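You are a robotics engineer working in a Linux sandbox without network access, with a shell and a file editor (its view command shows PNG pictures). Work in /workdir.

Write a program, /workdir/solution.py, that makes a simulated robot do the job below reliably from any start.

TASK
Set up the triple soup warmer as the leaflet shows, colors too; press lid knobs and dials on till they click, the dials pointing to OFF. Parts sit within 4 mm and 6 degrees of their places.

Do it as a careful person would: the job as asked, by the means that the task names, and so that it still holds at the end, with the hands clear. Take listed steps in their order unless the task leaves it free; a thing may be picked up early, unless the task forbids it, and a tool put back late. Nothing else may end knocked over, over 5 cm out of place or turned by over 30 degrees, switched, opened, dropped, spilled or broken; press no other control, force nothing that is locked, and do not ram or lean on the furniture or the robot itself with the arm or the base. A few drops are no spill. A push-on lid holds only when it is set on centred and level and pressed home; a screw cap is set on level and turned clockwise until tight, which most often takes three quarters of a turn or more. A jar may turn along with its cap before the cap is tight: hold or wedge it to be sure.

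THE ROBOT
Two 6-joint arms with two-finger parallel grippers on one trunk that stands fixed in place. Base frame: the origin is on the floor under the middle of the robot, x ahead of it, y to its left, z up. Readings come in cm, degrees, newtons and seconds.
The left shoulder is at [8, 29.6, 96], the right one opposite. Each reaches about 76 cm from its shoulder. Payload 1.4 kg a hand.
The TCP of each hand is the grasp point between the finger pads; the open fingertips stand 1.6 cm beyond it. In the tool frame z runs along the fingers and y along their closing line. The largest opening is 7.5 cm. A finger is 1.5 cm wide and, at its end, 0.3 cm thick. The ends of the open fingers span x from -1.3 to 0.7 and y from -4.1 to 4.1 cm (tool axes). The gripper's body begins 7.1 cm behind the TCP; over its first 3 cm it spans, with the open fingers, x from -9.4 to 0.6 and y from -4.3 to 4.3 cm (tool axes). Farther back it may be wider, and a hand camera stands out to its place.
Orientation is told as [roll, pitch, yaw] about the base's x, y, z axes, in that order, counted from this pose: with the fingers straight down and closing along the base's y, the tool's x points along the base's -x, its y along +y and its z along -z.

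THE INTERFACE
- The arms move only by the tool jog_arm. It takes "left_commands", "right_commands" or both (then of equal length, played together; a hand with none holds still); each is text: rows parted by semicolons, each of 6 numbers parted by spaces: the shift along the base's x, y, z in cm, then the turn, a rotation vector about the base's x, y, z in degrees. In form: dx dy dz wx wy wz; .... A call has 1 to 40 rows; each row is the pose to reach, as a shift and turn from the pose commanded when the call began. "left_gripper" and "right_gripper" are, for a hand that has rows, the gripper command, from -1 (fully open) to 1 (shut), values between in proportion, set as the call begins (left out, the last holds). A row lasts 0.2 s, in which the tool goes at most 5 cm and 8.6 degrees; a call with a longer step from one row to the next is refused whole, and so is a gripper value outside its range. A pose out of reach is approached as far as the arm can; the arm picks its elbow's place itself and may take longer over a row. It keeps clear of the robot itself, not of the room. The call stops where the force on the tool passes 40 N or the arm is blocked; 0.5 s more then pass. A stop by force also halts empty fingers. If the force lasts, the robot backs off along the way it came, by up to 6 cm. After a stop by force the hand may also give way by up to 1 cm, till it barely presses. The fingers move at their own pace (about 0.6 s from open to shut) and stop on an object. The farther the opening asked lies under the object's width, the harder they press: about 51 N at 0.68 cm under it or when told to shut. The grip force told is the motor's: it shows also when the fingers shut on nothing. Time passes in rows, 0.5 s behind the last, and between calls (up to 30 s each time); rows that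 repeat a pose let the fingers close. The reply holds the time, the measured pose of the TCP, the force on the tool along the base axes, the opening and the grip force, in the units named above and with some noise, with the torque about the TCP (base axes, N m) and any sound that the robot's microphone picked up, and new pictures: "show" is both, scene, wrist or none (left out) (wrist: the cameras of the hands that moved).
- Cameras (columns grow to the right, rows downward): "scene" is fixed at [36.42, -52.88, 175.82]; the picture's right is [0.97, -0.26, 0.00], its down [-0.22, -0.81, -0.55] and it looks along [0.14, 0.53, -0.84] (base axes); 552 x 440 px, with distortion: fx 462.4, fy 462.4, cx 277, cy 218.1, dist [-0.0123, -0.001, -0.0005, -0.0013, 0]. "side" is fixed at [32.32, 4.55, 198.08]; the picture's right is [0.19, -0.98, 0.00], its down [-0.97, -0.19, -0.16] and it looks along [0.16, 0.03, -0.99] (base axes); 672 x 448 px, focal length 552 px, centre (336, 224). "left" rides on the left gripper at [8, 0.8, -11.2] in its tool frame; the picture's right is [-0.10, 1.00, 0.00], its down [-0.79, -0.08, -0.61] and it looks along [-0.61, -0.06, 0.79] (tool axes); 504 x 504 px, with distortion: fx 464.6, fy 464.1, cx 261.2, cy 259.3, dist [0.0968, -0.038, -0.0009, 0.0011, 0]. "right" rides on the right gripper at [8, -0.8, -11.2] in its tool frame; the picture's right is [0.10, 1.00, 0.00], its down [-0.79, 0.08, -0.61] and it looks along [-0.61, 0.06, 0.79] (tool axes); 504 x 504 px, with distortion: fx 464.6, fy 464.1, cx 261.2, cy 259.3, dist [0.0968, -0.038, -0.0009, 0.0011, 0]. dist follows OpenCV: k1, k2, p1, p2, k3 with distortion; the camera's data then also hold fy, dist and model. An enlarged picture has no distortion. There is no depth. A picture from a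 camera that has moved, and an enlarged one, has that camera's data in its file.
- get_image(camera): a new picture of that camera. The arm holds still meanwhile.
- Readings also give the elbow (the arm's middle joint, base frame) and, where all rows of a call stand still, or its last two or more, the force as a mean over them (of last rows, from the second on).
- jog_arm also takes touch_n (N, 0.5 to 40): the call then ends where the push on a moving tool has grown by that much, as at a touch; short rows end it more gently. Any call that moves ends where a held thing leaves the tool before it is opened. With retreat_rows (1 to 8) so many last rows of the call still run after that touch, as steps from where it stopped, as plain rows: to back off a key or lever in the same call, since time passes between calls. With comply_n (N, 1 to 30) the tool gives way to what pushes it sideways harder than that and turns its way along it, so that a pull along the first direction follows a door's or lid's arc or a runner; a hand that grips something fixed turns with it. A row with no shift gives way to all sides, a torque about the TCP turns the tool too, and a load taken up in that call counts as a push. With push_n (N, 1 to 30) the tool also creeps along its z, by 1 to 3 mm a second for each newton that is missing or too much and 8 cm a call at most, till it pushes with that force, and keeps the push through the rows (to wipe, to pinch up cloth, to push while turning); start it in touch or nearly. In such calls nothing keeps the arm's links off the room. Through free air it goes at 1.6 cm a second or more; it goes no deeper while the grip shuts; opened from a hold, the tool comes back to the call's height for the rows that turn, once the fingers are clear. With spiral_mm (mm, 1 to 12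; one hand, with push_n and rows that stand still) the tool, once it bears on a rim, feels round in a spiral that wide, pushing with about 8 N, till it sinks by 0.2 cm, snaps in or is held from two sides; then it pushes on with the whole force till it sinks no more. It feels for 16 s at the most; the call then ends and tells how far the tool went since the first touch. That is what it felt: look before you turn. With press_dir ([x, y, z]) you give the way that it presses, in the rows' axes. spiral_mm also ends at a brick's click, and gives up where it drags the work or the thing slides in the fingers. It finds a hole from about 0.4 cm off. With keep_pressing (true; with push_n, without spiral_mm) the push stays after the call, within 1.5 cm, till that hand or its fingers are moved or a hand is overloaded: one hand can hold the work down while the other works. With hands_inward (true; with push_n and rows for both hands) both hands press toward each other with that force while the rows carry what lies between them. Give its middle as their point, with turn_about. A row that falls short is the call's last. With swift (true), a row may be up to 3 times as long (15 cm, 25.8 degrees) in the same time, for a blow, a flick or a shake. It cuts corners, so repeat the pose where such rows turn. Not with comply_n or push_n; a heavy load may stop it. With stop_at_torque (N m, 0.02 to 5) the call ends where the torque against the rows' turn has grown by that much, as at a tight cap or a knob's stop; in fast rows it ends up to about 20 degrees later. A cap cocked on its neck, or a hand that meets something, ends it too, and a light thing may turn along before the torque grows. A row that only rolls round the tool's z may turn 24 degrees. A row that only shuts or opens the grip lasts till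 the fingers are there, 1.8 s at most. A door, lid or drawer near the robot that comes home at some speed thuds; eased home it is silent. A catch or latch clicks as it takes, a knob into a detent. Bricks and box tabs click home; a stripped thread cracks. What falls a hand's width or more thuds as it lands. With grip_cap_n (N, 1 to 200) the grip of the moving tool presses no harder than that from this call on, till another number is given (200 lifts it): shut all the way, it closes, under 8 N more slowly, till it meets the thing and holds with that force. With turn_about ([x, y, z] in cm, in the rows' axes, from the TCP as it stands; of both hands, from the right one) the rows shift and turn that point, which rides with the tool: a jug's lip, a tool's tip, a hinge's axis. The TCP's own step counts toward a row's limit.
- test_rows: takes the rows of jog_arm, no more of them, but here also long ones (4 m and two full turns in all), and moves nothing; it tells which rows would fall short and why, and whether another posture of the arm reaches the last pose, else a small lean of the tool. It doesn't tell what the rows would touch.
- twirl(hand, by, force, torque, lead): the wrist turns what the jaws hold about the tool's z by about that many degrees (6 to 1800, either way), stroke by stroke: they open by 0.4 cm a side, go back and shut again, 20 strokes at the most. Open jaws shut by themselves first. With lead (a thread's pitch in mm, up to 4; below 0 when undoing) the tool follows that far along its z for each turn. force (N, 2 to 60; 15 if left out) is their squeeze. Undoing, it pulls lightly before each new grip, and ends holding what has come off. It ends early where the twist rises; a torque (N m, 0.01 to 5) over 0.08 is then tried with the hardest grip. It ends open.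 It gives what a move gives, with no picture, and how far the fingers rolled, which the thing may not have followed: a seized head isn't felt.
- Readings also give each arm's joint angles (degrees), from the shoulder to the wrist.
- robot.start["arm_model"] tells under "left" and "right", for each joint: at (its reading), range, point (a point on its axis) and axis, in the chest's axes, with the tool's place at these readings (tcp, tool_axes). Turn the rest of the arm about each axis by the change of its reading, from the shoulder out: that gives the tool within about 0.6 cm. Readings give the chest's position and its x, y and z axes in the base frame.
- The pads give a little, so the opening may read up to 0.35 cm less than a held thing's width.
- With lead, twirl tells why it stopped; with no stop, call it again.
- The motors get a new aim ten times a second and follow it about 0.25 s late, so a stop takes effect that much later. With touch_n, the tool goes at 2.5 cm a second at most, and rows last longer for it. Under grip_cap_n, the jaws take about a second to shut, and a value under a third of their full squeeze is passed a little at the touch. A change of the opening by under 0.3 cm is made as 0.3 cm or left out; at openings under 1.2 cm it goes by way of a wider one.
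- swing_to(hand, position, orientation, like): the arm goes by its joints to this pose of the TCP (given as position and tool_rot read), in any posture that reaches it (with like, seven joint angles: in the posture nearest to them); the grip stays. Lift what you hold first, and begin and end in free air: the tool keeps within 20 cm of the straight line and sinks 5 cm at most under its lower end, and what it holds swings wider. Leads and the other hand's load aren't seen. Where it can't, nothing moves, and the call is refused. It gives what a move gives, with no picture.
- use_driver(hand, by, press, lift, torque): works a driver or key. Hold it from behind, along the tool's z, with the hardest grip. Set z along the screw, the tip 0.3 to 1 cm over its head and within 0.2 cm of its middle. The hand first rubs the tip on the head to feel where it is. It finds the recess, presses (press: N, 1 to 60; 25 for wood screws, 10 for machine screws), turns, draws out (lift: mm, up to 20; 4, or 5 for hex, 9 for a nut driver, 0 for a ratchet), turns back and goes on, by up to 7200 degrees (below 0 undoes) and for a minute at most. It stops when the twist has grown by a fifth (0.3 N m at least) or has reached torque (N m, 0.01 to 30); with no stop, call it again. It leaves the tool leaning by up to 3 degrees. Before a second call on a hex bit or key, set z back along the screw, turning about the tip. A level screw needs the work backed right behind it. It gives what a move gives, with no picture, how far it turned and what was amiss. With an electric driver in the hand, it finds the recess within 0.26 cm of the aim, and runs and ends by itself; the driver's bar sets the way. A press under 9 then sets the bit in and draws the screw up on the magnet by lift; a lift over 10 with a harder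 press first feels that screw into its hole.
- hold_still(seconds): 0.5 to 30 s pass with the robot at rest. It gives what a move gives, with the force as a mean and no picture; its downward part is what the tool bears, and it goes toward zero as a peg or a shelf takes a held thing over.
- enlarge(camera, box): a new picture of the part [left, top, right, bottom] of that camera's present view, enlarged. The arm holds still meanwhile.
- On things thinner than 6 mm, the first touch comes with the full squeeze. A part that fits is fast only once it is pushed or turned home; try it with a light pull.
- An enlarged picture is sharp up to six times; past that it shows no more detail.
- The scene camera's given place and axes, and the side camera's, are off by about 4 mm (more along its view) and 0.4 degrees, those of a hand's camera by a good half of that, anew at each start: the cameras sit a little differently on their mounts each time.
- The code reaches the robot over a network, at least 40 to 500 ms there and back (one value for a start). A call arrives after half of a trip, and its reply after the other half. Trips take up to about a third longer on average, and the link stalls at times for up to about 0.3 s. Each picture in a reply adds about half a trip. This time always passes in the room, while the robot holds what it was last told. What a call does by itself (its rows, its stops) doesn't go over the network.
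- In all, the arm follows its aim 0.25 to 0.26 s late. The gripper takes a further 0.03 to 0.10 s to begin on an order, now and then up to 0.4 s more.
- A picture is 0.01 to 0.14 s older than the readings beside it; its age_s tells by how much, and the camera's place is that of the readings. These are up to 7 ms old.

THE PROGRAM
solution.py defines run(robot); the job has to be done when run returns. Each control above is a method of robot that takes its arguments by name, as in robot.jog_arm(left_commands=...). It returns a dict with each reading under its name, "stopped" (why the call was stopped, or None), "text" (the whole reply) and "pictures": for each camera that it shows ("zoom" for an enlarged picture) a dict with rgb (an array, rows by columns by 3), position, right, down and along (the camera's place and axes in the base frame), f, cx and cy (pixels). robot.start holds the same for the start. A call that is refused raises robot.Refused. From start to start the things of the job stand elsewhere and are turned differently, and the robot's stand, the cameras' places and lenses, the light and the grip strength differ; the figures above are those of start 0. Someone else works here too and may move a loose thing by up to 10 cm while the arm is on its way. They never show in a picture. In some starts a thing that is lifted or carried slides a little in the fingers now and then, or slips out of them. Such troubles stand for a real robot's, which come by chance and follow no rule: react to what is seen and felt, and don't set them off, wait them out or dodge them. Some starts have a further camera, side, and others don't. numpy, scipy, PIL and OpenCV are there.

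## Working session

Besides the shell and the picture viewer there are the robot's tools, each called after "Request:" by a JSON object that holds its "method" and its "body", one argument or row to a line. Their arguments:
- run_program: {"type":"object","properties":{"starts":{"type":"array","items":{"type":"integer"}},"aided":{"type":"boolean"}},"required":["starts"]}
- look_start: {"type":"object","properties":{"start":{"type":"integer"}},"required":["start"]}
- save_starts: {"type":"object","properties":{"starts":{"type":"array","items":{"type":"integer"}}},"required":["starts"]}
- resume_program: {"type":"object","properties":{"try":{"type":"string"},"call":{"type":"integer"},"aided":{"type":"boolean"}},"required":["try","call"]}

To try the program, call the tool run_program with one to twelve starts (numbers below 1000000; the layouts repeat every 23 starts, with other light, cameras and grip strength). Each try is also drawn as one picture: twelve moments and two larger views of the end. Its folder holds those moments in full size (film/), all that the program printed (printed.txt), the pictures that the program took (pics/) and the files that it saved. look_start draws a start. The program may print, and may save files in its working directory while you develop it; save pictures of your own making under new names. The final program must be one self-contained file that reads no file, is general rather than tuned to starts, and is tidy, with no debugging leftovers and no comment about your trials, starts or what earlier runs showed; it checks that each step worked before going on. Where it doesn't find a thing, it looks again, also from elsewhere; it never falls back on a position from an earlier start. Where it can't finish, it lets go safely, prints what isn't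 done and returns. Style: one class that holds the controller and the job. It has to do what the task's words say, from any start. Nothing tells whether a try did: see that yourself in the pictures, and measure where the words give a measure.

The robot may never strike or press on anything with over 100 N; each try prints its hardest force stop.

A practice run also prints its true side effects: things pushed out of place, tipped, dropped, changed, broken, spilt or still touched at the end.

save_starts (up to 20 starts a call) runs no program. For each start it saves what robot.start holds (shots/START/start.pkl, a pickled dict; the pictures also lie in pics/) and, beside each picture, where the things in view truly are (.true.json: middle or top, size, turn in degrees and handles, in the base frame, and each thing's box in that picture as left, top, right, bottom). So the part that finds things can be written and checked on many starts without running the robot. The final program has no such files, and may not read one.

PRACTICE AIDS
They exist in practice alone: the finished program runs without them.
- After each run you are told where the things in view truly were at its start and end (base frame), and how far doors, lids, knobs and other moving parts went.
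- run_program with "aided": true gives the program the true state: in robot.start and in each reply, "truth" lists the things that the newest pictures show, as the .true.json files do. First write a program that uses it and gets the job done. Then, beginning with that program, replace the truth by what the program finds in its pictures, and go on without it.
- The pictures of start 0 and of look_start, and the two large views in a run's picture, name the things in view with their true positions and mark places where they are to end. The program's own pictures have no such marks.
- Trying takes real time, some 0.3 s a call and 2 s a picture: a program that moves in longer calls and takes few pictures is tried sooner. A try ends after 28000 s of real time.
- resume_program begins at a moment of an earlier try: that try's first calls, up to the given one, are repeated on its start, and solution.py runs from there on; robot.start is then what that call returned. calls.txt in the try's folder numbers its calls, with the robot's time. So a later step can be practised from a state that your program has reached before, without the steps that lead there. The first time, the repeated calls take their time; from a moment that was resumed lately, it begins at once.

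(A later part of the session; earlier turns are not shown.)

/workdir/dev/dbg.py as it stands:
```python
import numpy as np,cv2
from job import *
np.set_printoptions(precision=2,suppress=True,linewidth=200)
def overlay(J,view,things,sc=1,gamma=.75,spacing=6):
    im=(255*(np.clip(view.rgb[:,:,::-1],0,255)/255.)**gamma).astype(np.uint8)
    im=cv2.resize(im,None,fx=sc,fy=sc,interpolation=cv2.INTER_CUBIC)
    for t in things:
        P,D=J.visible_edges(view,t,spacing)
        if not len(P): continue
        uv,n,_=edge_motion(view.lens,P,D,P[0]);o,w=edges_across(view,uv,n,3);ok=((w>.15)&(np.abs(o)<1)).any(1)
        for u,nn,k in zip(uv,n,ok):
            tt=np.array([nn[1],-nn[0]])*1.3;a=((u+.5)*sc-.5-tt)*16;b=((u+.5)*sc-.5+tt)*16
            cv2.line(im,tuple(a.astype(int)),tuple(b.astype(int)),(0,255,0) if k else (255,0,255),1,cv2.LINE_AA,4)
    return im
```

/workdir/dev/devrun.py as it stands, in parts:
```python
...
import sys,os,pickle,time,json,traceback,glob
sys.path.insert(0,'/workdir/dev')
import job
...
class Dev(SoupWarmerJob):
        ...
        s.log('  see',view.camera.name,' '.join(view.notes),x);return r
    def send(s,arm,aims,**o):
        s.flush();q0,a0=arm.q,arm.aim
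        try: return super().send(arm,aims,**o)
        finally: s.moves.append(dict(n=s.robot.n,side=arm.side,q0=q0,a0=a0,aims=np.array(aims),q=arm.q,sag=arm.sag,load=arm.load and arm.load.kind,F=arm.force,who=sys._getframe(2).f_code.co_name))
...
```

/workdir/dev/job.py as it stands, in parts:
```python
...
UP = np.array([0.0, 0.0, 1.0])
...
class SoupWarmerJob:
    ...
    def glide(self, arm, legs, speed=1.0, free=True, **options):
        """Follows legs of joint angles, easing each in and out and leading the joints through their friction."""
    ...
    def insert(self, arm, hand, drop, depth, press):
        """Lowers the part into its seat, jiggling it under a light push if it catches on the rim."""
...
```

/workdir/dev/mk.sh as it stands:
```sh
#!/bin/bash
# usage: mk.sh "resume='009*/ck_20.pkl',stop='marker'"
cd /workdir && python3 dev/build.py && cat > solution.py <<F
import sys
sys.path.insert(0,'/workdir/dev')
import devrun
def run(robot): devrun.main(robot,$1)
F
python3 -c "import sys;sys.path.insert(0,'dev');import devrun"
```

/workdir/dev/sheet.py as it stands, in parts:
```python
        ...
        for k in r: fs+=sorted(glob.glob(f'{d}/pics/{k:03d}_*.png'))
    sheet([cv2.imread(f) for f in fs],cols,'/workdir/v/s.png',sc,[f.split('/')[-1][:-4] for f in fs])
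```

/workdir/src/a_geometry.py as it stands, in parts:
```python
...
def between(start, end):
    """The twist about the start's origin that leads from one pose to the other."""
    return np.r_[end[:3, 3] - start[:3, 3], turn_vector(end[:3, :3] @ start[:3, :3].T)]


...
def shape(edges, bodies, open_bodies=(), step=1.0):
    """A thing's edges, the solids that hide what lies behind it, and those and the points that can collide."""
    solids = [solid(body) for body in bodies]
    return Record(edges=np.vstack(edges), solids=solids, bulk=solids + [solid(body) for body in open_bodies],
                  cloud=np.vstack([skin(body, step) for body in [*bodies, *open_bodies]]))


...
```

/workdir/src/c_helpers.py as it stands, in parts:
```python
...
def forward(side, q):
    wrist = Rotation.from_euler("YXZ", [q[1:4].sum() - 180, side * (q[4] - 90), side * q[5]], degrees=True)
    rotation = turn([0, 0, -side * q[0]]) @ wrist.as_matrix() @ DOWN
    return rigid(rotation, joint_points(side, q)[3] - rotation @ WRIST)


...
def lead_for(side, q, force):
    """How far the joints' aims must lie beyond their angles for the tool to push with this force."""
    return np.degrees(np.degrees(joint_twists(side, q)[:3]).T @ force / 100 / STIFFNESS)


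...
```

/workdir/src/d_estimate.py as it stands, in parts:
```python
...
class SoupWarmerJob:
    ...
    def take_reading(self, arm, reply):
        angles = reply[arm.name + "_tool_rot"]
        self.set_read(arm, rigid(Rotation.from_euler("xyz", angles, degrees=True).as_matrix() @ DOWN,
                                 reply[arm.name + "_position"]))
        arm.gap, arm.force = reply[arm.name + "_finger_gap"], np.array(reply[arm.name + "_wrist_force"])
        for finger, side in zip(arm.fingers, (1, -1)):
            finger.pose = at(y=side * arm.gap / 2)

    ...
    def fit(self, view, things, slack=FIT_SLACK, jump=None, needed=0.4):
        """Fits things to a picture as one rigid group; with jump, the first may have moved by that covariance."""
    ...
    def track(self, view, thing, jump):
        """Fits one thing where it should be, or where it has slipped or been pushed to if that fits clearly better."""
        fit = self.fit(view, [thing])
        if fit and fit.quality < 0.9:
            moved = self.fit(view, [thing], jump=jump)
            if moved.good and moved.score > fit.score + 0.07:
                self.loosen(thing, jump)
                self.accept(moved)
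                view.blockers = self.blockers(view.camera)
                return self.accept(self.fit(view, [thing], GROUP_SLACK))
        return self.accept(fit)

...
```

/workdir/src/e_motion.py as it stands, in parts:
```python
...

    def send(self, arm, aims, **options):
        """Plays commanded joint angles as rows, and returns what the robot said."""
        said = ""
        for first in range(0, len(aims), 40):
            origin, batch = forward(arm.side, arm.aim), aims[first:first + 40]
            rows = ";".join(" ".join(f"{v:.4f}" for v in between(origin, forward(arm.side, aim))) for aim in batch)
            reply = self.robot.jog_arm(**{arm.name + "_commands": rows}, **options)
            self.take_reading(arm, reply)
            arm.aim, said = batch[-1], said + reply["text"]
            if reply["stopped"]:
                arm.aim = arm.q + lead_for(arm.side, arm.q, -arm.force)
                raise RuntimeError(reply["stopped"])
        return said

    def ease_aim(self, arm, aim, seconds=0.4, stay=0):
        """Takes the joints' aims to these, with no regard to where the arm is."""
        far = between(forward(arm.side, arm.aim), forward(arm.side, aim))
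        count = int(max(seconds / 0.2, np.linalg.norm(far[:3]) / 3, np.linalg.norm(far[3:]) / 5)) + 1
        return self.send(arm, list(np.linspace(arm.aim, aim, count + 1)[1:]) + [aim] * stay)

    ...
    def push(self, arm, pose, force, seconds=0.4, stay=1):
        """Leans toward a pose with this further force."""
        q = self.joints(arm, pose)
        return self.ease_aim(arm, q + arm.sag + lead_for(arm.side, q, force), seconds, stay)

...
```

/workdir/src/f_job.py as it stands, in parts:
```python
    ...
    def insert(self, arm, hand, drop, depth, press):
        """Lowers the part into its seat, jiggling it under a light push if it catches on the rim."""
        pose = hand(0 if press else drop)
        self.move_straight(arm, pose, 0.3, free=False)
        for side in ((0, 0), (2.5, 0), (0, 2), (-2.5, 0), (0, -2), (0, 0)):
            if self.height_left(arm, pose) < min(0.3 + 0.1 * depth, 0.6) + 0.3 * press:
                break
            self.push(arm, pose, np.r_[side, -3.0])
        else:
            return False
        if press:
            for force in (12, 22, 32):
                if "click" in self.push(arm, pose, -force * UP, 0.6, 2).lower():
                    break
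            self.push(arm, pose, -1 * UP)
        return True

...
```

View /workdir/runs/009_start0/film.png

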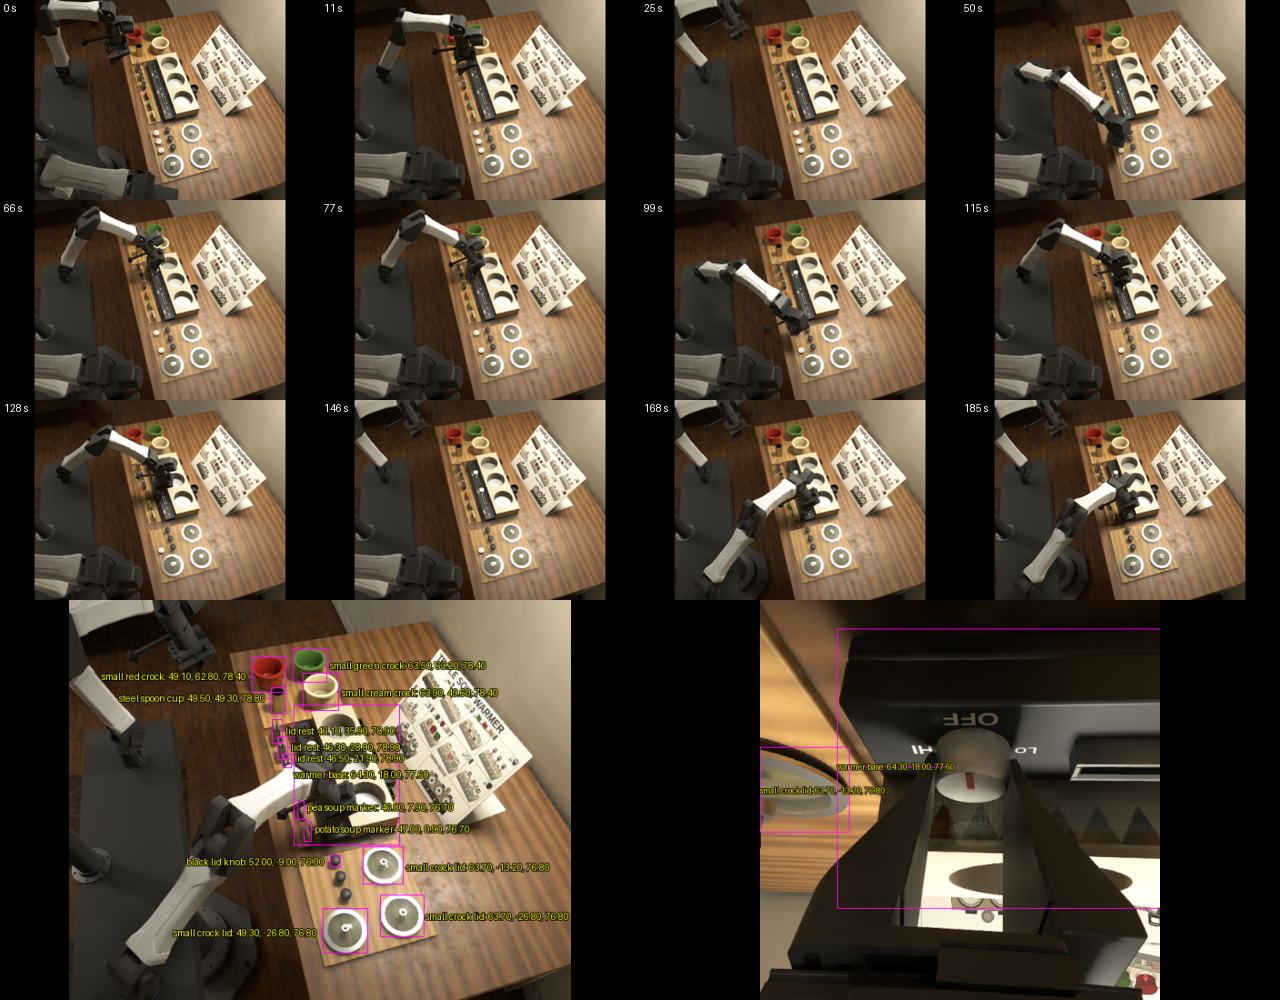

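```bash
cd /workdir; cat dev/sheet.py; cat > dev/osheet.py <<'E'
import sys,glob,cv2
sys.path.insert(0,'/workdir/dev')
from sheet import sheet
import numpy as np
run=sorted(glob.glob('/workdir/runs/'+sys.argv[1]+'*'))[0]
ns=[]
for p in sys.argv[2].split(','):
    if '-' in p: a,b=p.split('-'); ns+=range(int(a),int(b)+1)
    else: ns.append(int(p))
import os
fs=[(n,run+'/o/%03d.jpg'%n) for n in ns if os.path.exists(run+'/o/%03d.jpg'%n)]
cols=int(sys.argv[3]) if len(sys.argv)>3 else 3;sc=float(sys.argv[4]) if len(sys.argv)>4 else .66
ims=[cv2.resize(cv2.imread(f),None,fx=sc,fy=sc,interpolation=cv2.INTER_AREA) for n,f in fs]
H=max(i.shape[0] for i in ims);W=max(i.shape[1] for i in ims);rows=(len(ims)+cols-1)//cols
S=np.zeros((rows*H,cols*W,3),np.uint8)
for k,(im,(n,f)) in enumerate(zip(ims,fs)):
    y,x=k//cols*H,k%cols*W;S[y:y+im.shape[0],x:x+im.shape[1]]=im;cv2.putText(S,str(n),(x+4,y+18),0,.6,(0,255,255),2)
cv2.imwrite('/workdir/v/s.png',S)
E
python3 dev/osheet.py 009 33,34,36,37,62,63 3 0.7; tail -3 runs/009_start0/calls.txt | cut -c1-400; python3 -c "
import pickle,numpy as np
np.set_printoptions(precision=2,suppress=True,linewidth=200)
M=pickle.load(open('runs/009_start0/moves.pkl','rb'))
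for m in M[-3:]: print(m['n'],m['q0'],m['a0'],m['aims'],m['q'],m['F'],sep='\n')
"
```

```text
import sys,cv2,numpy as np,glob
def sheet(ims,cols,out,scale=1,labels=None):
    h=max(i.shape[0] for i in ims);w=max(i.shape[1] for i in ims)
    L=[]
    for k,i in enumerate(ims):
        m=np.zeros((h,w,3),np.uint8);m[:i.shape[0],:i.shape[1]]=i
        if scale!=1: m=cv2.resize(m,None,fx=scale,fy=scale,interpolation=cv2.INTER_AREA if scale<1 else cv2.INTER_CUBIC)
        cv2.putText(m,str(labels[k] if labels else k),(4,16),0,0.55,(0,255,255),2);L.append(m)
    while len(L)%cols: L.append(L[0]*0)
    cv2.imwrite(out,np.vstack([np.hstack(L[i:i+cols]) for i in range(0,len(L),cols)]))
if __name__=='__main__':
    run=sys.argv[1];idx=sys.argv[2].split(',');cols=int(sys.argv[3]);sc=float(sys.argv[4]) if len(sys.argv)>4 else 1
    d=glob.glob(f'/workdir/runs/{run}*')[0]
    fs=[]
    for i in idx:
        if '-' in i: a,b=i.split('-'); r=range(int(a),int(b)+1)
        else: r=[int(i)]
        for k in r: fs+=sorted(glob.glob(f'{d}/pics/{k:03d}_*.png'))
    sheet([cv2.imread(f) for f in fs],cols,'/workdir/v/s.png',sc,[f.split('/')[-1][:-4] for f in fs])
99 182.1 s jog_arm
100 183.7 s jog_arm
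101 185.2 s jog_arm
99
[ 36.02  63.63  48.56  41.8  108.77  41.89]
[ 36.09  64.66  48.88  41.06 109.39  42.27]
[[ 36.01  65.95  49.65  42.92 108.66  42.05]
 [ 35.94  67.24  50.42  44.79 107.92  41.83]
 [ 35.87  68.53  51.19  46.66 107.19  41.6 ]
 [ 35.87  68.53  51.19  46.66 107.19  41.6 ]
 [ 35.87  68.53  51.19  46.66 107.19  41.6 ]]
[ 35.96  64.04  49.08  41.66 108.52  41.9 ]
[-0.7 -0.7 10.6]
100
[ 35.96  64.04  49.08  41.66 108.52  41.9 ]
[ 35.87  68.53  51.19  46.66 107.19  41.6 ]
[[ 35.87  69.88  51.97  48.12 106.75  41.54]
 [ 35.87  71.22  52.74  49.58 106.31  41.47]
 [ 35.87  72.56  53.52  51.04 105.87  41.41]
 [ 35.87  72.56  53.52  51.04 105.87  41.41]
 [ 35.87  72.56  53.52  51.04 105.87  41.41]]
[ 36.01  64.53  49.08  41.7  108.17  41.9 ]
[-1.1  0.8 18.7]
101
[ 36.01  64.53  49.08  41.7  108.17  41.9 ]
[ 35.87  72.56  53.52  51.04 105.87  41.41]
[[ 35.87  73.91  54.3   52.5  105.43  41.34]
 [ 35.87  75.25  55.08  53.96 104.99  41.27]
 [ 35.87  76.6   55.85  55.42 104.55  41.21]
 [ 35.87  76.6   55.85  55.42 104.55  41.21]
 [ 35.87  76.6   55.85  55.42 104.55  41.21]]
[ 36.06  63.52  49.93  40.62 108.88  42.12]
[-4.9 -3.4  1.5]
```

View /workdir/v/s.png

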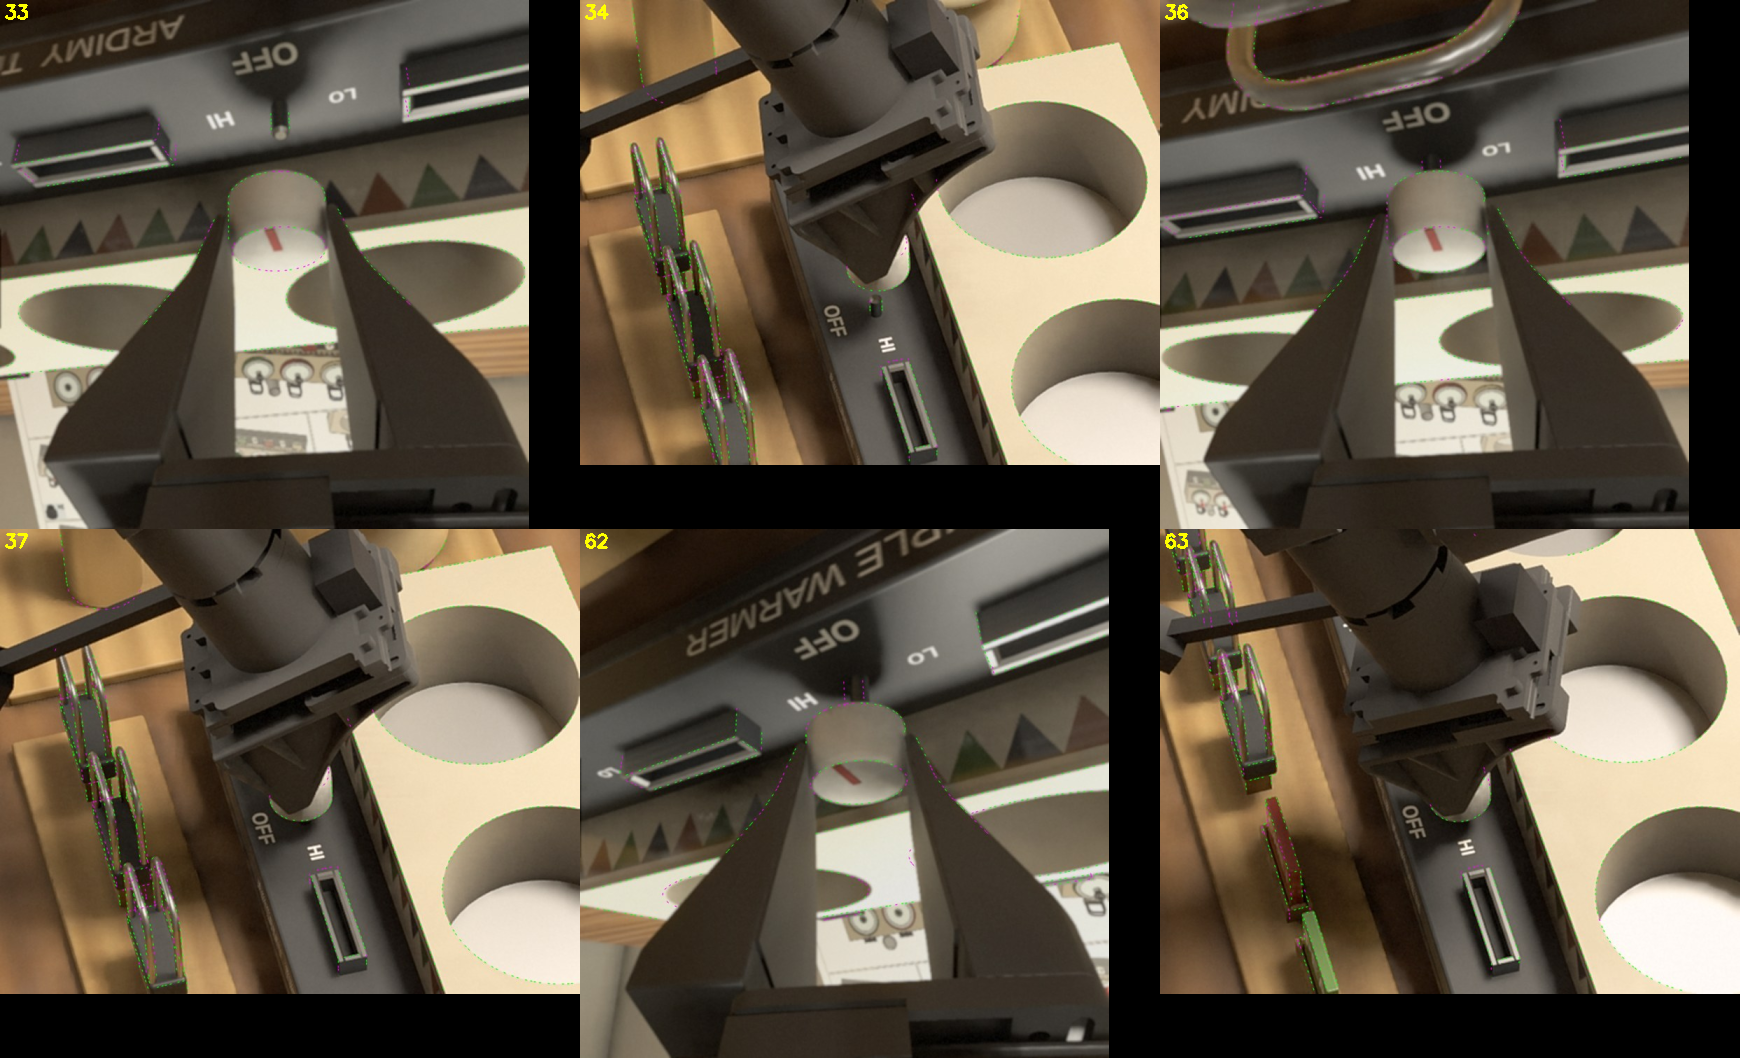

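```bash
cd /workdir; python3 - <<'E'
import re
p='src/f_job.py';s=open(p).read()
s=s.replace('''            for force in (12, 22, 32):
                if "click" in self.push(arm, pose, -force * UP, 0.6, 2).lower():
                    break
''','''            for force in (18, 24, 30):
                if "snap" in self.push(arm, pose, -force * UP, 0.8 if force == 18 else 0.4, 2):
                    break
''')
open(p,'w').write(s)
p='src/e_motion.py';s=open(p).read()
s=s.replace('''    def send(self, arm, aims, **options):''','''    def send(self, arm, aims, may_stop=False, **options):''')
s=s.replace('''                arm.aim = arm.q + lead_for(arm.side, arm.q, -arm.force)
                raise RuntimeError(reply["stopped"])
''','''                arm.aim = arm.q
                if not may_stop:
                    raise RuntimeError(reply["stopped"])
                break
''')
s=s.replace("+ [aim] * stay)","+ [aim] * stay, True)")
open(p,'w').write(s)
p='src/d_estimate.py';s=open(p).read()
s=s.replace('''        if fit and fit.quality < 0.9:
''','''        holder = next((arm for arm in self.arms if arm.load is thing), None)
        if fit and fit.quality < 0.9 and (holder is None or view.camera is holder.camera):
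''')
open(p,'w').write(s)
p='dev/devrun.py';s=open(p).read()
s=s.replace("def send(s,arm,aims,**o):","def send(s,arm,aims,*a,**o):").replace("super().send(arm,aims,**o)","super().send(arm,aims,*a,**o)")
open(p,'w').write(s)
E
dev/mk.sh "resume='009*/ck_77.pkl'"
```

```text
(no output)
```

Request:
{"method": "resume_program", "body": {
  "try": "009_start0",
  "call": 77
}}

```text
start 0: the program ran to its end; ended at 246 s after 76 calls; force stops 0; side effects: none; picture: runs/010_start0/film.png
truly, at the start (base frame, cm): warmer base middle [64.3, 18.0, 77.6], turned -90.0 degrees; small cream crock middle [63.9, 49.6, 78.4], turned -88.0 degrees; small crock lid middle [63.7, -13.2, 76.8], turned -90.0 degrees; lid rest middle [46.1, 35.9, 78.9], turned -88.0 degrees; potato soup marker middle [47.0, 0.9, 76.7], turned -88.0 degrees; small red crock middle [49.1, 62.8, 78.4], turned -88.0 degrees; small crock lid middle [49.3, -26.8, 76.8], turned -90.0 degrees; lid rest middle [46.3, 28.9, 78.9], turned -88.0 degrees; chili soup marker middle [46.6, 14.9, 76.7], turned -88.0 degrees; small green crock middle [63.5, 63.2, 78.4], turned -88.0 degrees; small crock lid middle [63.7, -26.8, 76.8], turned -90.0 degrees; lid rest middle [46.5, 21.9, 78.9], turned -88.0 degrees; pea soup marker middle [46.8, 7.9, 76.7], turned -88.0 degrees; steel spoon cup middle [49.5, 49.3, 78.8], turned -88.0 degrees; black lid knob middle [52.0, -9.0, 76.0], turned -90.0 degrees; white heat dial middle [46.0, -9.0, 75.7], turned -65.0 degrees
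truly, at the end (base frame, cm): warmer base middle [64.3, 18.0, 77.6], turned -90.0 degrees; small cream crock middle [63.9, 49.6, 78.4], turned -88.0 degrees; small crock lid middle [63.7, -13.2, 76.8], turned -90.0 degrees; lid rest middle [46.1, 35.9, 78.9], turned -88.0 degrees; potato soup marker middle [47.0, 0.9, 76.7], turned -88.0 degrees; small red crock middle [49.1, 62.8, 78.4], turned -88.0 degrees; small crock lid middle [49.3, -26.8, 76.8], turned -90.0 degrees; lid rest middle [46.3, 28.9, 78.9], turned -88.0 degrees; chili soup marker middle [46.6, 14.9, 76.7], turned -88.0 degrees; small green crock middle [63.5, 63.2, 78.4], turned -88.0 degrees; small crock lid middle [63.7, -26.8, 76.8], turned -90.0 degrees; lid rest middle [46.5, 21.9, 78.9], turned -88.0 degrees; pea soup marker middle [46.8, 7.9, 76.7], turned -88.0 degrees; steel spoon cup middle [49.5, 49.3, 78.8], turned -88.0 degrees; black lid knob middle [52.0, -9.0, 76.0], turned -90.0 degrees; white heat dial middle [55.2, 14.6, 78.5], turned -89.0 degrees
0.03] inhand [0.63 -0.01 2.00 | -11.3 -149.4 2.4]
133 t224   steer 5 [-0.19 -0.09 -0.54 -0.18  0.32  0.04] -> [-0.12  0.05 -0.25 -0.08 -0.15  0.16]
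134 t224   see right li95 wa81 di67 | dial [-9.26 -16.90 5.57 | 0.1 0.1 0.0] sd[0.05 0.03 0.04] inhand [0.63 -0.01 1.99 | -11.5 -149.5 2.3]
135 t224   see scene ra52 li96 ma55 ma80 wa98 di89 | dial [-9.24 -16.90 5.56 | 0.1 -0.0 0.0] sd[0.03 0.02 0.03] inhand [0.62 -0.01 1.99 | -11.5 -149.5 2.3]
140 t231   steer 5 [-0.16  0.   -0.21 -0.12  0.02 -0.01] -> [-0.23 -0.07 -0.11  0.    0.53  0.03]
142 t234   push [ 0.  0. -3.] F [-0.8 -0.9  2.2] off [-0.18 -0.05  0.06 -0.04  0.29  0.05]
    TEXT 143 heard: snap
143 t236   push [ -0.  -0. -18.] F [ 2.2  2.2 17.8] off [-0.47 -0.11 -0.64 -0.14  1.13  0.18]
144 t238   push [-0. -0. -1.] F [-1.6 -2.1 -1.7] off [-0.19 -0.01 -0.04  0.23  0.   -0.11]
144 t238   insert True off [-0.19  0.   -0.04  0.23  0.   -0.11] F [-1.6 -2.1 -1.7]
145 t239   grip 4.6 -> 4.59
147 t240   see right li95 wa90 di88 | dial [-9.49 -16.90 3.68 | -0.0 1.2 0.4] sd[0.09 0.04 0.07]
148 t240   see scene ra45 li95 ma54 ma81 kn100 wa99 di88 | dial [-9.43 -16.91 3.64 | -0.1 1.1 0.4] sd[0.03 0.03 0.04]
148 t240 SEATED dial [-0.01 -0.00 0.02 | -0.0 0.3 0.4]
149 t240   see side re54 re57 wa15! ra62 di82 ma78 ma71 | marker [-0.00 -3.49 0.80 | -0.1 -0.1 0.1] sd[0.02 0.03 0.02]
150 t240   see side re57 ra62 wa72 di84 ma80 ma82 ma76 | marker [0.00 -10.48 0.80 | -0.0 0.1 -0.1] sd[0.02 0.03 0.02]
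151 t240   see scene ra45 ma51 di83 ma75 | marker [0.00 -10.48 0.80 | -0.0 0.1 -0.1] sd[0.02 0.03 0.02]
152 t240   see scene ra47 kn87 ma78 wa100 di80 ma54 | marker [0.00 -17.49 0.80 | -0.0 -0.1 0.1] sd[0.02 0.02 0.02]
153 t240   see side ra64 li100 ma83 ma80 wa71 di82 ma63 | marker [0.00 -17.48 0.80 | -0.0 -0.1 0.1] sd[0.02 0.02 0.02]
Traceback (most recent call last):
  File "/workdir/dev/devrun.py", line 73, in main
    try: J.run()
         ~~~~~^^
  File "/workdir/dev/job.py", line 1411, in run
    self.do_step(kind)
    ~~~~~~~~~~~~^^^^^^
  File "/workdir/dev/job.py", line 1396, in do_step
    self.name_colours(parts)
    ~~~~~~~~~~~~~~~~~^^^^^^^
  File "/workdir/dev/job.py", line 1376, in name_colours
    raise RuntimeError(f"I couldn't see the colour of each {parts[0].kind}")
RuntimeError: I couldn't see the colour of each marker
153 t240 END real 119 cpu 23 joint offsets [array([-0.01,  0.91, -0.06,  0.44,  0.06,  5.75]), array([ 0.18,  0.78, -0.23,  3.43,  1.31, -1.16])]
warmer [64.10 17.90 74.00 | 0.0 -0.0 0.0]
```

```bash
cd /workdir; cat > dev/t_moves.py <<'E'
import pickle,numpy as np,sys,glob
np.set_printoptions(precision=2,suppress=True,linewidth=220,formatter={'float':lambda v:'%5.2f'%v})
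M=pickle.load(open(glob.glob('/workdir/runs/%s*/moves.pkl'%sys.argv[1])[0],'rb'))
a,b=map(int,sys.argv[2].split('-'))
for m in M:
    if a<=m['n']<=b: print(m['n'],m['who'][:6].ljust(6),len(m['aims']),'daim',m['aims'][-1]-m['a0'],'dq',m['q']-m['q0'],'lead-sag',m['aims'][-1]-m['q']-m['sag'],'sag',m['sag'])
E
python3 dev/t_moves.py 010 85-146
```

```text
85 rise   4 daim [ 0.00 -4.67 -1.87  4.58  0.00  0.00] dq [ 0.15 -2.81 -1.43  3.76  0.02  0.41] lead-sag [ 0.02 -1.08 -0.04  0.51  0.31 -0.02] sag [-0.01 -0.03 -0.13 -0.05  0.08 -0.01]
87 travel 38 daim [25.45 35.14 -70.83 35.00 42.55 87.10] dq [25.39 34.66 -71.00 35.43 42.59 86.89] lead-sag [ 0.09 -0.76  0.17  0.06  0.20  0.21] sag [-0.01 -0.08  0.05  0.01  0.08 -0.01]
90 move_s 4 daim [-0.71 -2.39  5.01 -5.14 -1.84  0.27] dq [-0.28 -1.18  3.20 -3.43 -0.84  0.11] lead-sag [-0.25 -1.55  1.71 -1.70 -0.70  0.44] sag [-0.06 -0.53 -0.07  0.17 -0.04 -0.09]
93 steer  3 daim [ 0.00  0.00  0.00  0.36  1.69  0.15] dq [-0.07 -1.17  1.86 -0.82  0.39  0.07] lead-sag [-0.13 -0.24 -0.63  0.08  0.72  0.48] sag [-0.07 -0.77  0.42 -0.37 -0.12 -0.09]
94 steer  3 daim [ 0.00  1.32  1.23 -1.47  0.00 -1.05] dq [ 0.01  0.16  1.16 -1.24  0.21 -0.14] lead-sag [-0.14  0.93 -0.55 -0.32  0.42 -0.46] sag [-0.07 -0.77  0.42 -0.20 -0.04 -0.06]
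95 steer  3 daim [ 0.00 -2.18 -0.81 -0.50 -1.23 -0.06] dq [-0.10 -0.82  0.10 -1.14 -0.43 -0.36] lead-sag [-0.04 -0.43 -1.04  0.31 -0.37 -0.14] sag [-0.07 -0.78  0.01 -0.18 -0.04 -0.08]
96 steer  3 daim [ 0.00  1.74  1.44  0.48 -0.22  0.94] dq [-0.01  0.27  0.65  0.40 -0.11  0.43] lead-sag [-0.03  0.83 -0.03  0.12 -0.53  0.26] sag [-0.07 -0.57 -0.22  0.08  0.01  0.04]
97 steer  3 daim [ 0.53 -2.03 -0.97 -1.03  0.00 -1.01] dq [ 0.16 -0.60 -1.19 -0.49 -0.45 -0.64] lead-sag [ 0.34 -0.55  0.40 -0.33 -0.07 -0.05] sag [-0.07 -0.62 -0.42 -0.01  0.00 -0.03]
98 move_s 7 daim [ 0.00  3.70  2.11 -1.95  1.46  1.23] dq [ 0.17  0.92  1.75 -1.78  1.00  0.60] lead-sag [ 0.12  2.07  0.41 -0.51  0.39  0.43] sag [-0.03 -0.46 -0.07 -0.01  0.00  0.12]
99 push   4 daim [-0.22  0.24  0.22  1.69 -1.04 -0.54] dq [-0.04 -0.04  0.06 -0.03 -0.16 -0.02] lead-sag [-0.06  2.34  0.57  1.21 -0.49 -0.08] sag [-0.03 -0.46 -0.07 -0.01  0.00  0.12]
100 push   4 daim [-0.57 -0.22 -0.39 -2.67  1.26  0.10] dq [-0.23  0.02  0.02 -0.74  0.20  0.01] lead-sag [-0.40  2.11  0.15 -0.71  0.58  0.01] sag [-0.03 -0.46 -0.07 -0.01  0.00  0.12]
101 push   4 daim [ 1.27  0.10  0.17  1.12 -2.89  0.40] dq [ 0.40  0.12 -0.20  0.11 -0.42  0.04] lead-sag [ 0.48  2.08  0.52  0.29 -1.89  0.37] sag [-0.03 -0.46 -0.07 -0.01  0.00  0.12]
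102 push   4 daim [-0.12  0.35  0.62  4.21  0.36 -0.60] dq [-0.01  0.12 -0.34  1.10 -0.04 -0.08] lead-sag [ 0.36  2.32  1.49  3.41 -1.49 -0.15] sag [-0.03 -0.46 -0.07 -0.01  0.00  0.12]
103 push   4 daim [-1.27 -0.09 -0.17 -1.12  2.89 -0.40] dq [-0.36  0.10 -0.25  0.39  0.55  0.01] lead-sag [-0.55  2.12  1.57  1.89  0.85 -0.56] sag [-0.03 -0.46 -0.07 -0.01  0.00  0.12]
104 push   4 daim [ 0.70 -0.13 -0.23 -1.55 -1.63  0.50] dq [ 0.19 -0.07  0.09 -0.14 -0.11  0.04] lead-sag [-0.04  2.07  1.25  0.48 -0.67 -0.11] sag [-0.03 -0.46 -0.07 -0.01  0.00  0.12]
105 move_s 4 daim [-0.22 -3.47 -4.31  3.41 -0.21 -0.36] dq [-0.21 -0.80 -3.00  3.60 -0.39 -0.23] lead-sag [-0.05 -0.60 -0.06  0.29 -0.50 -0.24] sag [-0.03 -0.46 -0.07 -0.01  0.00  0.12]
108 move_s 3 daim [ 0.51  2.33  2.29 -2.17  1.22  1.09] dq [ 0.27  0.51  2.20 -1.82  0.23  0.16] lead-sag [ 0.13  0.75  0.38 -0.32  0.44  0.53] sag [ 0.04 -0.32  0.10 -0.03  0.00  0.19]
111 steer  3 daim [ 0.00 -1.73 -1.38  1.05 -1.43  0.25] dq [ 0.09 -0.45 -0.19  0.43 -0.27  0.31] lead-sag [ 0.08 -0.68 -0.51  0.16 -0.75  0.35] sag [ 0.00 -0.40  0.06 -0.02 -0.02  0.24]
112 steer  3 daim [ 0.00  1.92  1.19 -0.93 -0.06  0.00] dq [ 0.00  0.08  1.28 -0.95 -0.35  0.01] lead-sag [ 0.08  1.06 -0.58  0.26 -0.36  0.37] sag [ 0.00 -0.29  0.05 -0.09 -0.12  0.21]
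113 steer  3 daim [ 0.00 -2.20 -0.68  0.00  1.37 -1.04] dq [-0.17 -0.05 -1.45  0.69  0.24 -0.05] lead-sag [ 0.25 -1.14  0.61 -0.68  0.71 -0.62] sag [ 0.00 -0.24 -0.38  0.15 -0.07  0.21]
114 steer  3 daim [ 0.00  2.20  0.57  0.00 -0.01 -0.03] dq [ 0.12 -0.19  2.00 -1.42  0.07 -0.17] lead-sag [ 0.13  1.32 -1.26  0.74  0.55 -0.40] sag [ 0.00 -0.32  0.06  0.15  0.02  0.13]
115 steer  3 daim [ 0.00 -2.34 -0.36 -0.08  0.13 -0.10] dq [ 0.03 -0.07 -1.68  1.14  0.28 -0.07] lead-sag [ 0.10 -1.10  0.75 -0.48  0.38 -0.43] sag [ 0.00 -0.17 -0.64  0.15  0.04  0.14]
116 move_s 6 daim [-0.44  3.60  1.96 -2.76 -1.40  1.00] dq [-0.28  0.33  1.70 -2.10 -0.46  0.36] lead-sag [-0.05  2.23  0.52 -0.81 -0.52  0.21] sag [ 0.00 -0.23 -0.15 -0.18 -0.01  0.13]
117 push   4 daim [ 0.22  0.23  0.22  1.68  0.22 -0.49] dq [ 0.16 -0.02  0.14 -0.06  0.06 -0.02] lead-sag [ 0.01  2.48  0.60  0.93 -0.35 -0.27] sag [ 0.00 -0.23 -0.15 -0.18 -0.01  0.13]
118 push   4 daim [-0.58 -0.22 -0.39 -2.67  1.27  0.10] dq [-0.18  0.32 -0.46 -0.86  0.35 -0.08] lead-sag [-0.39  1.94  0.66 -0.88  0.57 -0.09] sag [ 0.00 -0.23 -0.15 -0.18 -0.01  0.13]
119 push   4 daim [ 1.27  0.09  0.17  1.12 -2.90  0.39] dq [ 0.39 -0.25  0.47 -0.35 -0.44 -0.03] lead-sag [ 0.50  2.28  0.36  0.58 -1.89  0.33] sag [ 0.00 -0.23 -0.15 -0.18 -0.01  0.13]
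120 push   4 daim [-0.12  0.35  0.62  4.22  0.35 -0.60] dq [ 0.03  0.19 -0.50  1.29 -0.23  0.02] lead-sag [ 0.34  2.45  1.49  3.52 -1.31 -0.28] sag [ 0.00 -0.23 -0.15 -0.18 -0.01  0.13]
121 push   4 daim [-1.27 -0.09 -0.16 -1.12  2.90 -0.40] dq [-0.38 -0.02  0.08  0.04  0.53 -0.07] lead-sag [-0.55  2.37  1.24  2.36  1.06 -0.61] sag [ 0.00 -0.23 -0.15 -0.18 -0.01  0.13]
122 push   4 daim [ 0.70 -0.13 -0.23 -1.55 -1.62  0.49] dq [ 0.24  0.11 -0.19 -0.02 -0.09  0.08] lead-sag [-0.09  2.13  1.21  0.83 -0.48 -0.20] sag [ 0.00 -0.23 -0.15 -0.18 -0.01  0.13]
123 move_s 4 daim [-0.23 -3.46 -4.32  3.43 -0.10 -0.37] dq [-0.18 -0.50 -1.83  2.96 -0.15 -0.23] lead-sag [-0.14 -0.83 -1.29  1.30 -0.44 -0.34] sag [ 0.00 -0.23 -0.15 -0.18 -0.01  0.13]
126 move_s 3 daim [ 0.51 -0.02  2.18 -2.00  1.41  0.90] dq [ 0.22 -0.14 -0.21 -0.03  0.42  0.25] lead-sag [ 0.14 -0.86  1.50 -1.03  0.54  0.28] sag [ 0.03 -0.18 -0.47  0.20  0.01  0.17]
129 steer  3 daim [ 0.00  2.22 -0.12  0.17 -1.39  0.00] dq [ 0.12  0.02  0.68 -0.48 -0.30  0.17] lead-sag [ 0.08  1.19  0.29 -0.08 -0.59  0.20] sag [ 0.00 -0.15 -0.06 -0.08  0.03  0.11]
130 steer  3 daim [ 0.00 -0.04  0.30 -0.25  1.39 -0.83] dq [-0.08  0.49  0.36 -0.12  0.11 -0.13] lead-sag [ 0.15  0.56  0.31 -0.31  0.72 -0.50] sag [ 0.00 -0.05 -0.14  0.03 -0.01  0.11]
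131 steer  3 daim [ 0.00 -1.94 -1.25  0.83  0.20 -0.02] dq [ 0.04 -0.35 -1.36  1.04  0.34 -0.25] lead-sag [ 0.11 -0.87  0.49 -0.54  0.50 -0.25] sag [ 0.00 -0.21 -0.21  0.05  0.08  0.08]
132 steer  3 daim [-0.56  2.15  0.84 -0.55 -1.38  1.07] dq [-0.28  0.23  1.46 -1.19 -0.21  0.31] lead-sag [-0.17  1.02 -0.52  0.46 -0.67  0.44] sag [ 0.00 -0.18  0.18 -0.31  0.08  0.15]
133 steer  3 daim [ 0.00 -2.18 -0.69  0.39 -0.11 -1.03] dq [-0.13 -0.05 -1.34  1.02 -0.39 -0.15] lead-sag [-0.06 -1.14  0.53 -0.50 -0.33 -0.45] sag [ 0.02 -0.15 -0.22  0.02  0.01  0.15]
136 steer  3 daim [ 0.00  2.19  0.54  0.46 -0.23  1.03] dq [ 0.01  0.00  1.47 -0.43 -0.12  0.16] lead-sag [-0.03  1.04 -0.81  0.84 -0.46  0.47] sag [ 0.02 -0.23  0.18 -0.32  0.08  0.14]
137 steer  3 daim [ 0.53 -2.24 -0.63 -1.28  1.33  0.00] dq [ 0.30 -0.27 -1.53 -0.02  0.32  0.21] lead-sag [ 0.20 -0.97  0.60 -0.62  0.53  0.24] sag [ 0.02 -0.19 -0.33 -0.13  0.09  0.16]
138 steer  3 daim [ 0.00  2.17  0.70  1.30  0.05 -0.92] dq [ 0.05  0.26  0.67  0.32  0.28 -0.34] lead-sag [ 0.16  0.95  0.20  0.47  0.28 -0.34] sag [ 0.01 -0.20  0.10 -0.23  0.10  0.16]
139 steer  3 daim [ 0.00  0.00  0.00 -0.94  0.00  0.99] dq [-0.04 -0.01  0.31 -0.21 -0.03  0.26] lead-sag [ 0.20  0.96  0.00 -0.31  0.40  0.37] sag [ 0.01 -0.20 -0.01 -0.19  0.02  0.20]
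140 steer  3 daim [ 0.00 -2.05 -0.66 -0.14  0.00 -0.97] dq [ 0.03 -0.15 -0.32 -0.47  0.22 -0.27] lead-sag [ 0.17 -0.95 -0.34  0.01  0.17 -0.31] sag [ 0.01 -0.20 -0.01 -0.17  0.02  0.18]
141 move_s 5 daim [-0.50  2.83  3.30 -3.06 -1.22  0.90] dq [-0.17  0.27  1.44 -1.38 -0.54  0.19] lead-sag [-0.16  1.61  1.46 -1.81 -0.51  0.36] sag [ 0.01 -0.20  0.04 -0.02  0.02  0.22]
142 push   4 daim [ 0.22  0.23  0.22  1.69  0.21 -0.49] dq [ 0.04  0.34  1.39 -1.29 -0.16 -0.04] lead-sag [ 0.02  1.50  0.29  1.16 -0.14 -0.10] sag [ 0.01 -0.20  0.04 -0.02  0.02  0.22]
143 push   7 daim [-0.00  6.05  3.50  6.69 -2.02 -0.32] dq [ 0.11  0.50  0.42 -0.17 -0.44  0.07] lead-sag [-0.09  7.05  3.37  8.03 -1.73 -0.48] sag [ 0.01 -0.20  0.04 -0.02  0.02  0.22]
144 push   5 daim [-0.00 -6.85 -3.98 -7.58  2.28  0.35] dq [ 0.07 -0.91  0.56 -0.78  0.70  0.18] lead-sag [-0.16  1.11 -1.17  1.23 -0.14 -0.31] sag [ 0.01 -0.20  0.04 -0.02  0.02  0.22]
145 set_gr 1 daim [ 0.00  0.00  0.00  0.00  0.00  0.00] dq [ 0.01  0.01 -0.34  0.48  0.01  0.07] lead-sag [-0.17  1.10 -0.84  0.75 -0.15 -0.38] sag [ 0.01 -0.20  0.04 -0.02  0.02  0.22]
146 rise   5 daim [-0.01 -3.56 -3.59  5.06 -0.00 -0.01] dq [-0.10 -1.61 -3.78  5.25 -0.01 -0.06] lead-sag [-0.08 -0.85 -0.65  0.56 -0.15 -0.33] sag [ 0.01 -0.20  0.04 -0.02  0.02  0.22]
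```

```bash
cd /workdir; sed -n 10,50p runs/010_start0/printed.txt | cut -c1-230
```

```text
89 t169   see scene ra51 li94 ma49 ma79 wa98 di37! | dial [-9.73 -17.30 5.67 | -1.9 1.2 0.0] sd[0.07 0.04 0.05] inhand [0.60 -0.01 2.05 | -11.0 -149.8 2.4]
91 t173   see right li94 wa76 di71 | dial [-9.63 -16.93 5.18 | -0.5 1.1 0.1] sd[0.07 0.03 0.05] inhand [0.63 -0.01 2.02 | -11.0 -149.4 2.4]
92 t173   see scene ra53 li94 ma56 ma82 wa99 di66 | dial [-9.65 -16.93 5.19 | -0.5 1.1 0.1] sd[0.04 0.03 0.04] inhand [0.63 -0.01 2.02 | -11.0 -149.4 2.4]
97 t181   steer 5 [ 0.25  0.03  0.16  0.46 -1.05 -0.13] -> [-0.42 -0.36 -0.82 -1.23  1.   -0.57]
99 t184   push [ 0.  0. -3.] F [-1.5 -0.2  4.1] off [ 0.17  0.08  0.99  0.41 -0.75 -0.04]
100 t185   push [ 2.5  0.  -3. ] F [-1.7  0.   3.5] off [ 0.45  0.19  1.07  0.81 -1.36 -0.13]
101 t187   push [ 0.  2. -3.] F [-1.5 -3.6  3.8] off [ 0.34  0.41  1.07  0.97 -1.26  0.12]
102 t188   push [-2.5  0.  -3. ] F [ 0.5 -0.2  3.9] off [ 0.08  0.23  1.02  0.47 -0.53  0.13]
103 t190   push [ 0. -2. -3.] F [0.5 2.8 4.5] off [ 0.16 -0.03  1.03  0.09 -0.51 -0.16]
104 t191   push [ 0.  0. -3.] F [ 1.2 -0.4  4.8] off [ 0.17 -0.02  1.01  0.12 -0.55 -0.16]
104 t191   insert False off [ 0.19 -0.01  1.01  0.12 -0.55 -0.16] F [ 1.2 -0.4  4.8]
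106 t192   see right li92 wa89 di72 | dial [-9.12 -16.77 6.60 | 0.3 -0.4 0.2] sd[0.06 0.03 0.04] inhand [0.64 -0.01 2.00 | -11.1 -149.3 2.5]
107 t192   see scene ra44 ma57 li94 ma75 wa95 di54! | dial [-9.12 -16.77 6.60 | 0.3 -0.4 0.2] sd[0.06 0.03 0.04] inhand [0.64 -0.01 2.00 | -11.1 -149.3 2.5]
109 t195   see right li94 wa87 di64 | dial [-9.41 -17.04 5.17 | -0.3 0.0 0.1] sd[0.06 0.03 0.04] inhand [0.63 -0.01 1.98 | -11.2 -149.5 2.4]
110 t195   see scene ra56 li95 ma56 ma76 wa98 di69 | dial [-9.36 -17.06 5.14 | -0.3 -0.1 0.1] sd[0.03 0.02 0.03] inhand [0.62 -0.01 2.01 | -11.2 -149.6 2.4]
115 t202   steer 5 [-0.04  0.16  0.21  0.34  0.09 -0.08] -> [-0.19 -0.09 -0.42 -0.21  0.71 -0.04]
117 t205   push [ 0.  0. -3.] F [-1.2 -1.   5.3] off [ 0.15  0.04  1.12  0.53 -0.65 -0.22]
118 t207   push [ 2.5  0.  -3. ] F [-0.4  0.4  5. ] off [ 0.58  0.27  1.2   1.02 -1.56 -0.3 ]
119 t208   push [ 0.  2. -3.] F [ 0.5 -1.3  4.9] off [ 0.42  0.46  1.15  1.19 -1.51 -0.02]
120 t210   push [-2.5  0.  -3. ] F [2.1 0.5 3.9] off [ 0.11  0.35  1.15  0.82 -0.64  0.09]
121 t211   push [ 0. -2. -3.] F [-1.4  0.2  3.4] off [ 0.21  0.09  1.11  0.51 -0.71 -0.15]
122 t212   push [ 0.  0. -3.] F [-0.6 -0.5  6.9] off [ 0.25  0.17  1.13  0.58 -0.8  -0.12]
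122 t212   insert False off [ 0.28  0.18  1.14  0.58 -0.8  -0.12] F [-0.6 -0.5  6.9]
124 t214   see right li94 wa83 di63 | dial [-9.38 -16.83 5.70 | 0.2 0.1 0.1] sd[0.06 0.03 0.04] inhand [0.63 -0.01 2.00 | -11.2 -149.4 2.4]
125 t214   see scene ra52 ma54 li96 ma82 wa98 di88 | dial [-9.35 -16.83 5.68 | 0.2 0.1 0.1] sd[0.03 0.02 0.03] inhand [0.62 -0.01 2.01 | -11.2 -149.4 2.4]
127 t216   see right li93 wa86 di81 | dial [-9.21 -16.81 5.89 | 0.2 -0.3 -0.0] sd[0.04 0.02 0.03] inhand [0.63 -0.01 2.00 | -11.3 -149.4 2.4]
128 t216   see scene ra49 ma54 li96 ma84 wa97 di42! | dial [-9.21 -16.81 5.89 | 0.2 -0.3 -0.0] sd[0.04 0.02 0.03] inhand [0.63 -0.01 2.00 | -11.3 -149.4 2.4]
133 t224   steer 5 [-0.19 -0.09 -0.54 -0.18  0.32  0.04] -> [-0.12  0.05 -0.25 -0.08 -0.15  0.16]
134 t224   see right li95 wa81 di67 | dial [-9.26 -16.90 5.57 | 0.1 0.1 0.0] sd[0.05 0.03 0.04] inhand [0.63 -0.01 1.99 | -11.5 -149.5 2.3]
135 t224   see scene ra52 li96 ma55 ma80 wa98 di89 | dial [-9.24 -16.90 5.56 | 0.1 -0.0 0.0] sd[0.03 0.02 0.03] inhand [0.62 -0.01 1.99 | -11.5 -149.5 2.3]
140 t231   steer 5 [-0.16  0.   -0.21 -0.12  0.02 -0.01] -> [-0.23 -0.07 -0.11  0.    0.53  0.03]
142 t234   push [ 0.  0. -3.] F [-0.8 -0.9  2.2] off [-0.18 -0.05  0.06 -0.04  0.29  0.05]
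    TEXT 143 heard: snap
143 t236   push [ -0.  -0. -18.] F [ 2.2  2.2 17.8] off [-0.47 -0.11 -0.64 -0.14  1.13  0.18]
144 t238   push [-0. -0. -1.] F [-1.6 -2.1 -1.7] off [-0.19 -0.01 -0.04  0.23  0.   -0.11]
144 t238   insert True off [-0.19  0.   -0.04  0.23  0.   -0.11] F [-1.6 -2.1 -1.7]
145 t239   grip 4.6 -> 4.59
147 t240   see right li95 wa90 di88 | dial [-9.49 -16.90 3.68 | -0.0 1.2 0.4] sd[0.09 0.04 0.07]
148 t240   see scene ra45 li95 ma54 ma81 kn100 wa99 di88 | dial [-9.43 -16.91 3.64 | -0.1 1.1 0.4] sd[0.03 0.03 0.04]
148 t240 SEATED dial [-0.01 -0.00 0.02 | -0.0 0.3 0.4]
149 t240   see side re54 re57 wa15! ra62 di82 ma78 ma71 | marker [-0.00 -3.49 0.80 | -0.1 -0.1 0.1] sd[0.02 0.03 0.02]
```

```bash
cd /workdir; cat > solution.py <<'E'
import sys,pickle
sys.path.insert(0,'/workdir/dev')
from dbg import *
import devrun
def run(robot):
    J=devrun.Dev(robot);a=J.arms[1];out=[]
    for name,q in (('ext',np.array([30,50,48,50,105,35.])),('mid',np.array([10,25,85,65,95,10.]))):
        J.glide(a,[np.linspace(a.q,q,30)[1:]]);base=a.aim.copy()
        def go(tag,aims,**k):
            J.send(a,aims,**k);out.append((name,tag,a.aim.copy(),a.q.copy()));print(name,tag,a.q-a.aim,between(forward(-1,a.aim),a.read))
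        for i in range(8): go('zero',[base]*2)
        d=np.array([3,-4,-4,4,4,4.])
        for i in range(10): go('loop',[base+d*k for k in (.3,.6,1,1,1,.8,.6,.4,.2,.1,0)])
        for i in range(6): go('stay',[base+d*k for k in (.3,.6,1,1,1,.8,.6,.4,.2,.1,0)]+[base]*10)
        for i in range(6):
            r=J.robot.hold_still(seconds=1);J.take_reading(a,r);print(name,'hold',a.q-a.aim,between(forward(-1,a.aim),a.read))
    pickle.dump(out,open('noise.pkl','wb'))
E
```

```text
(no output)
```

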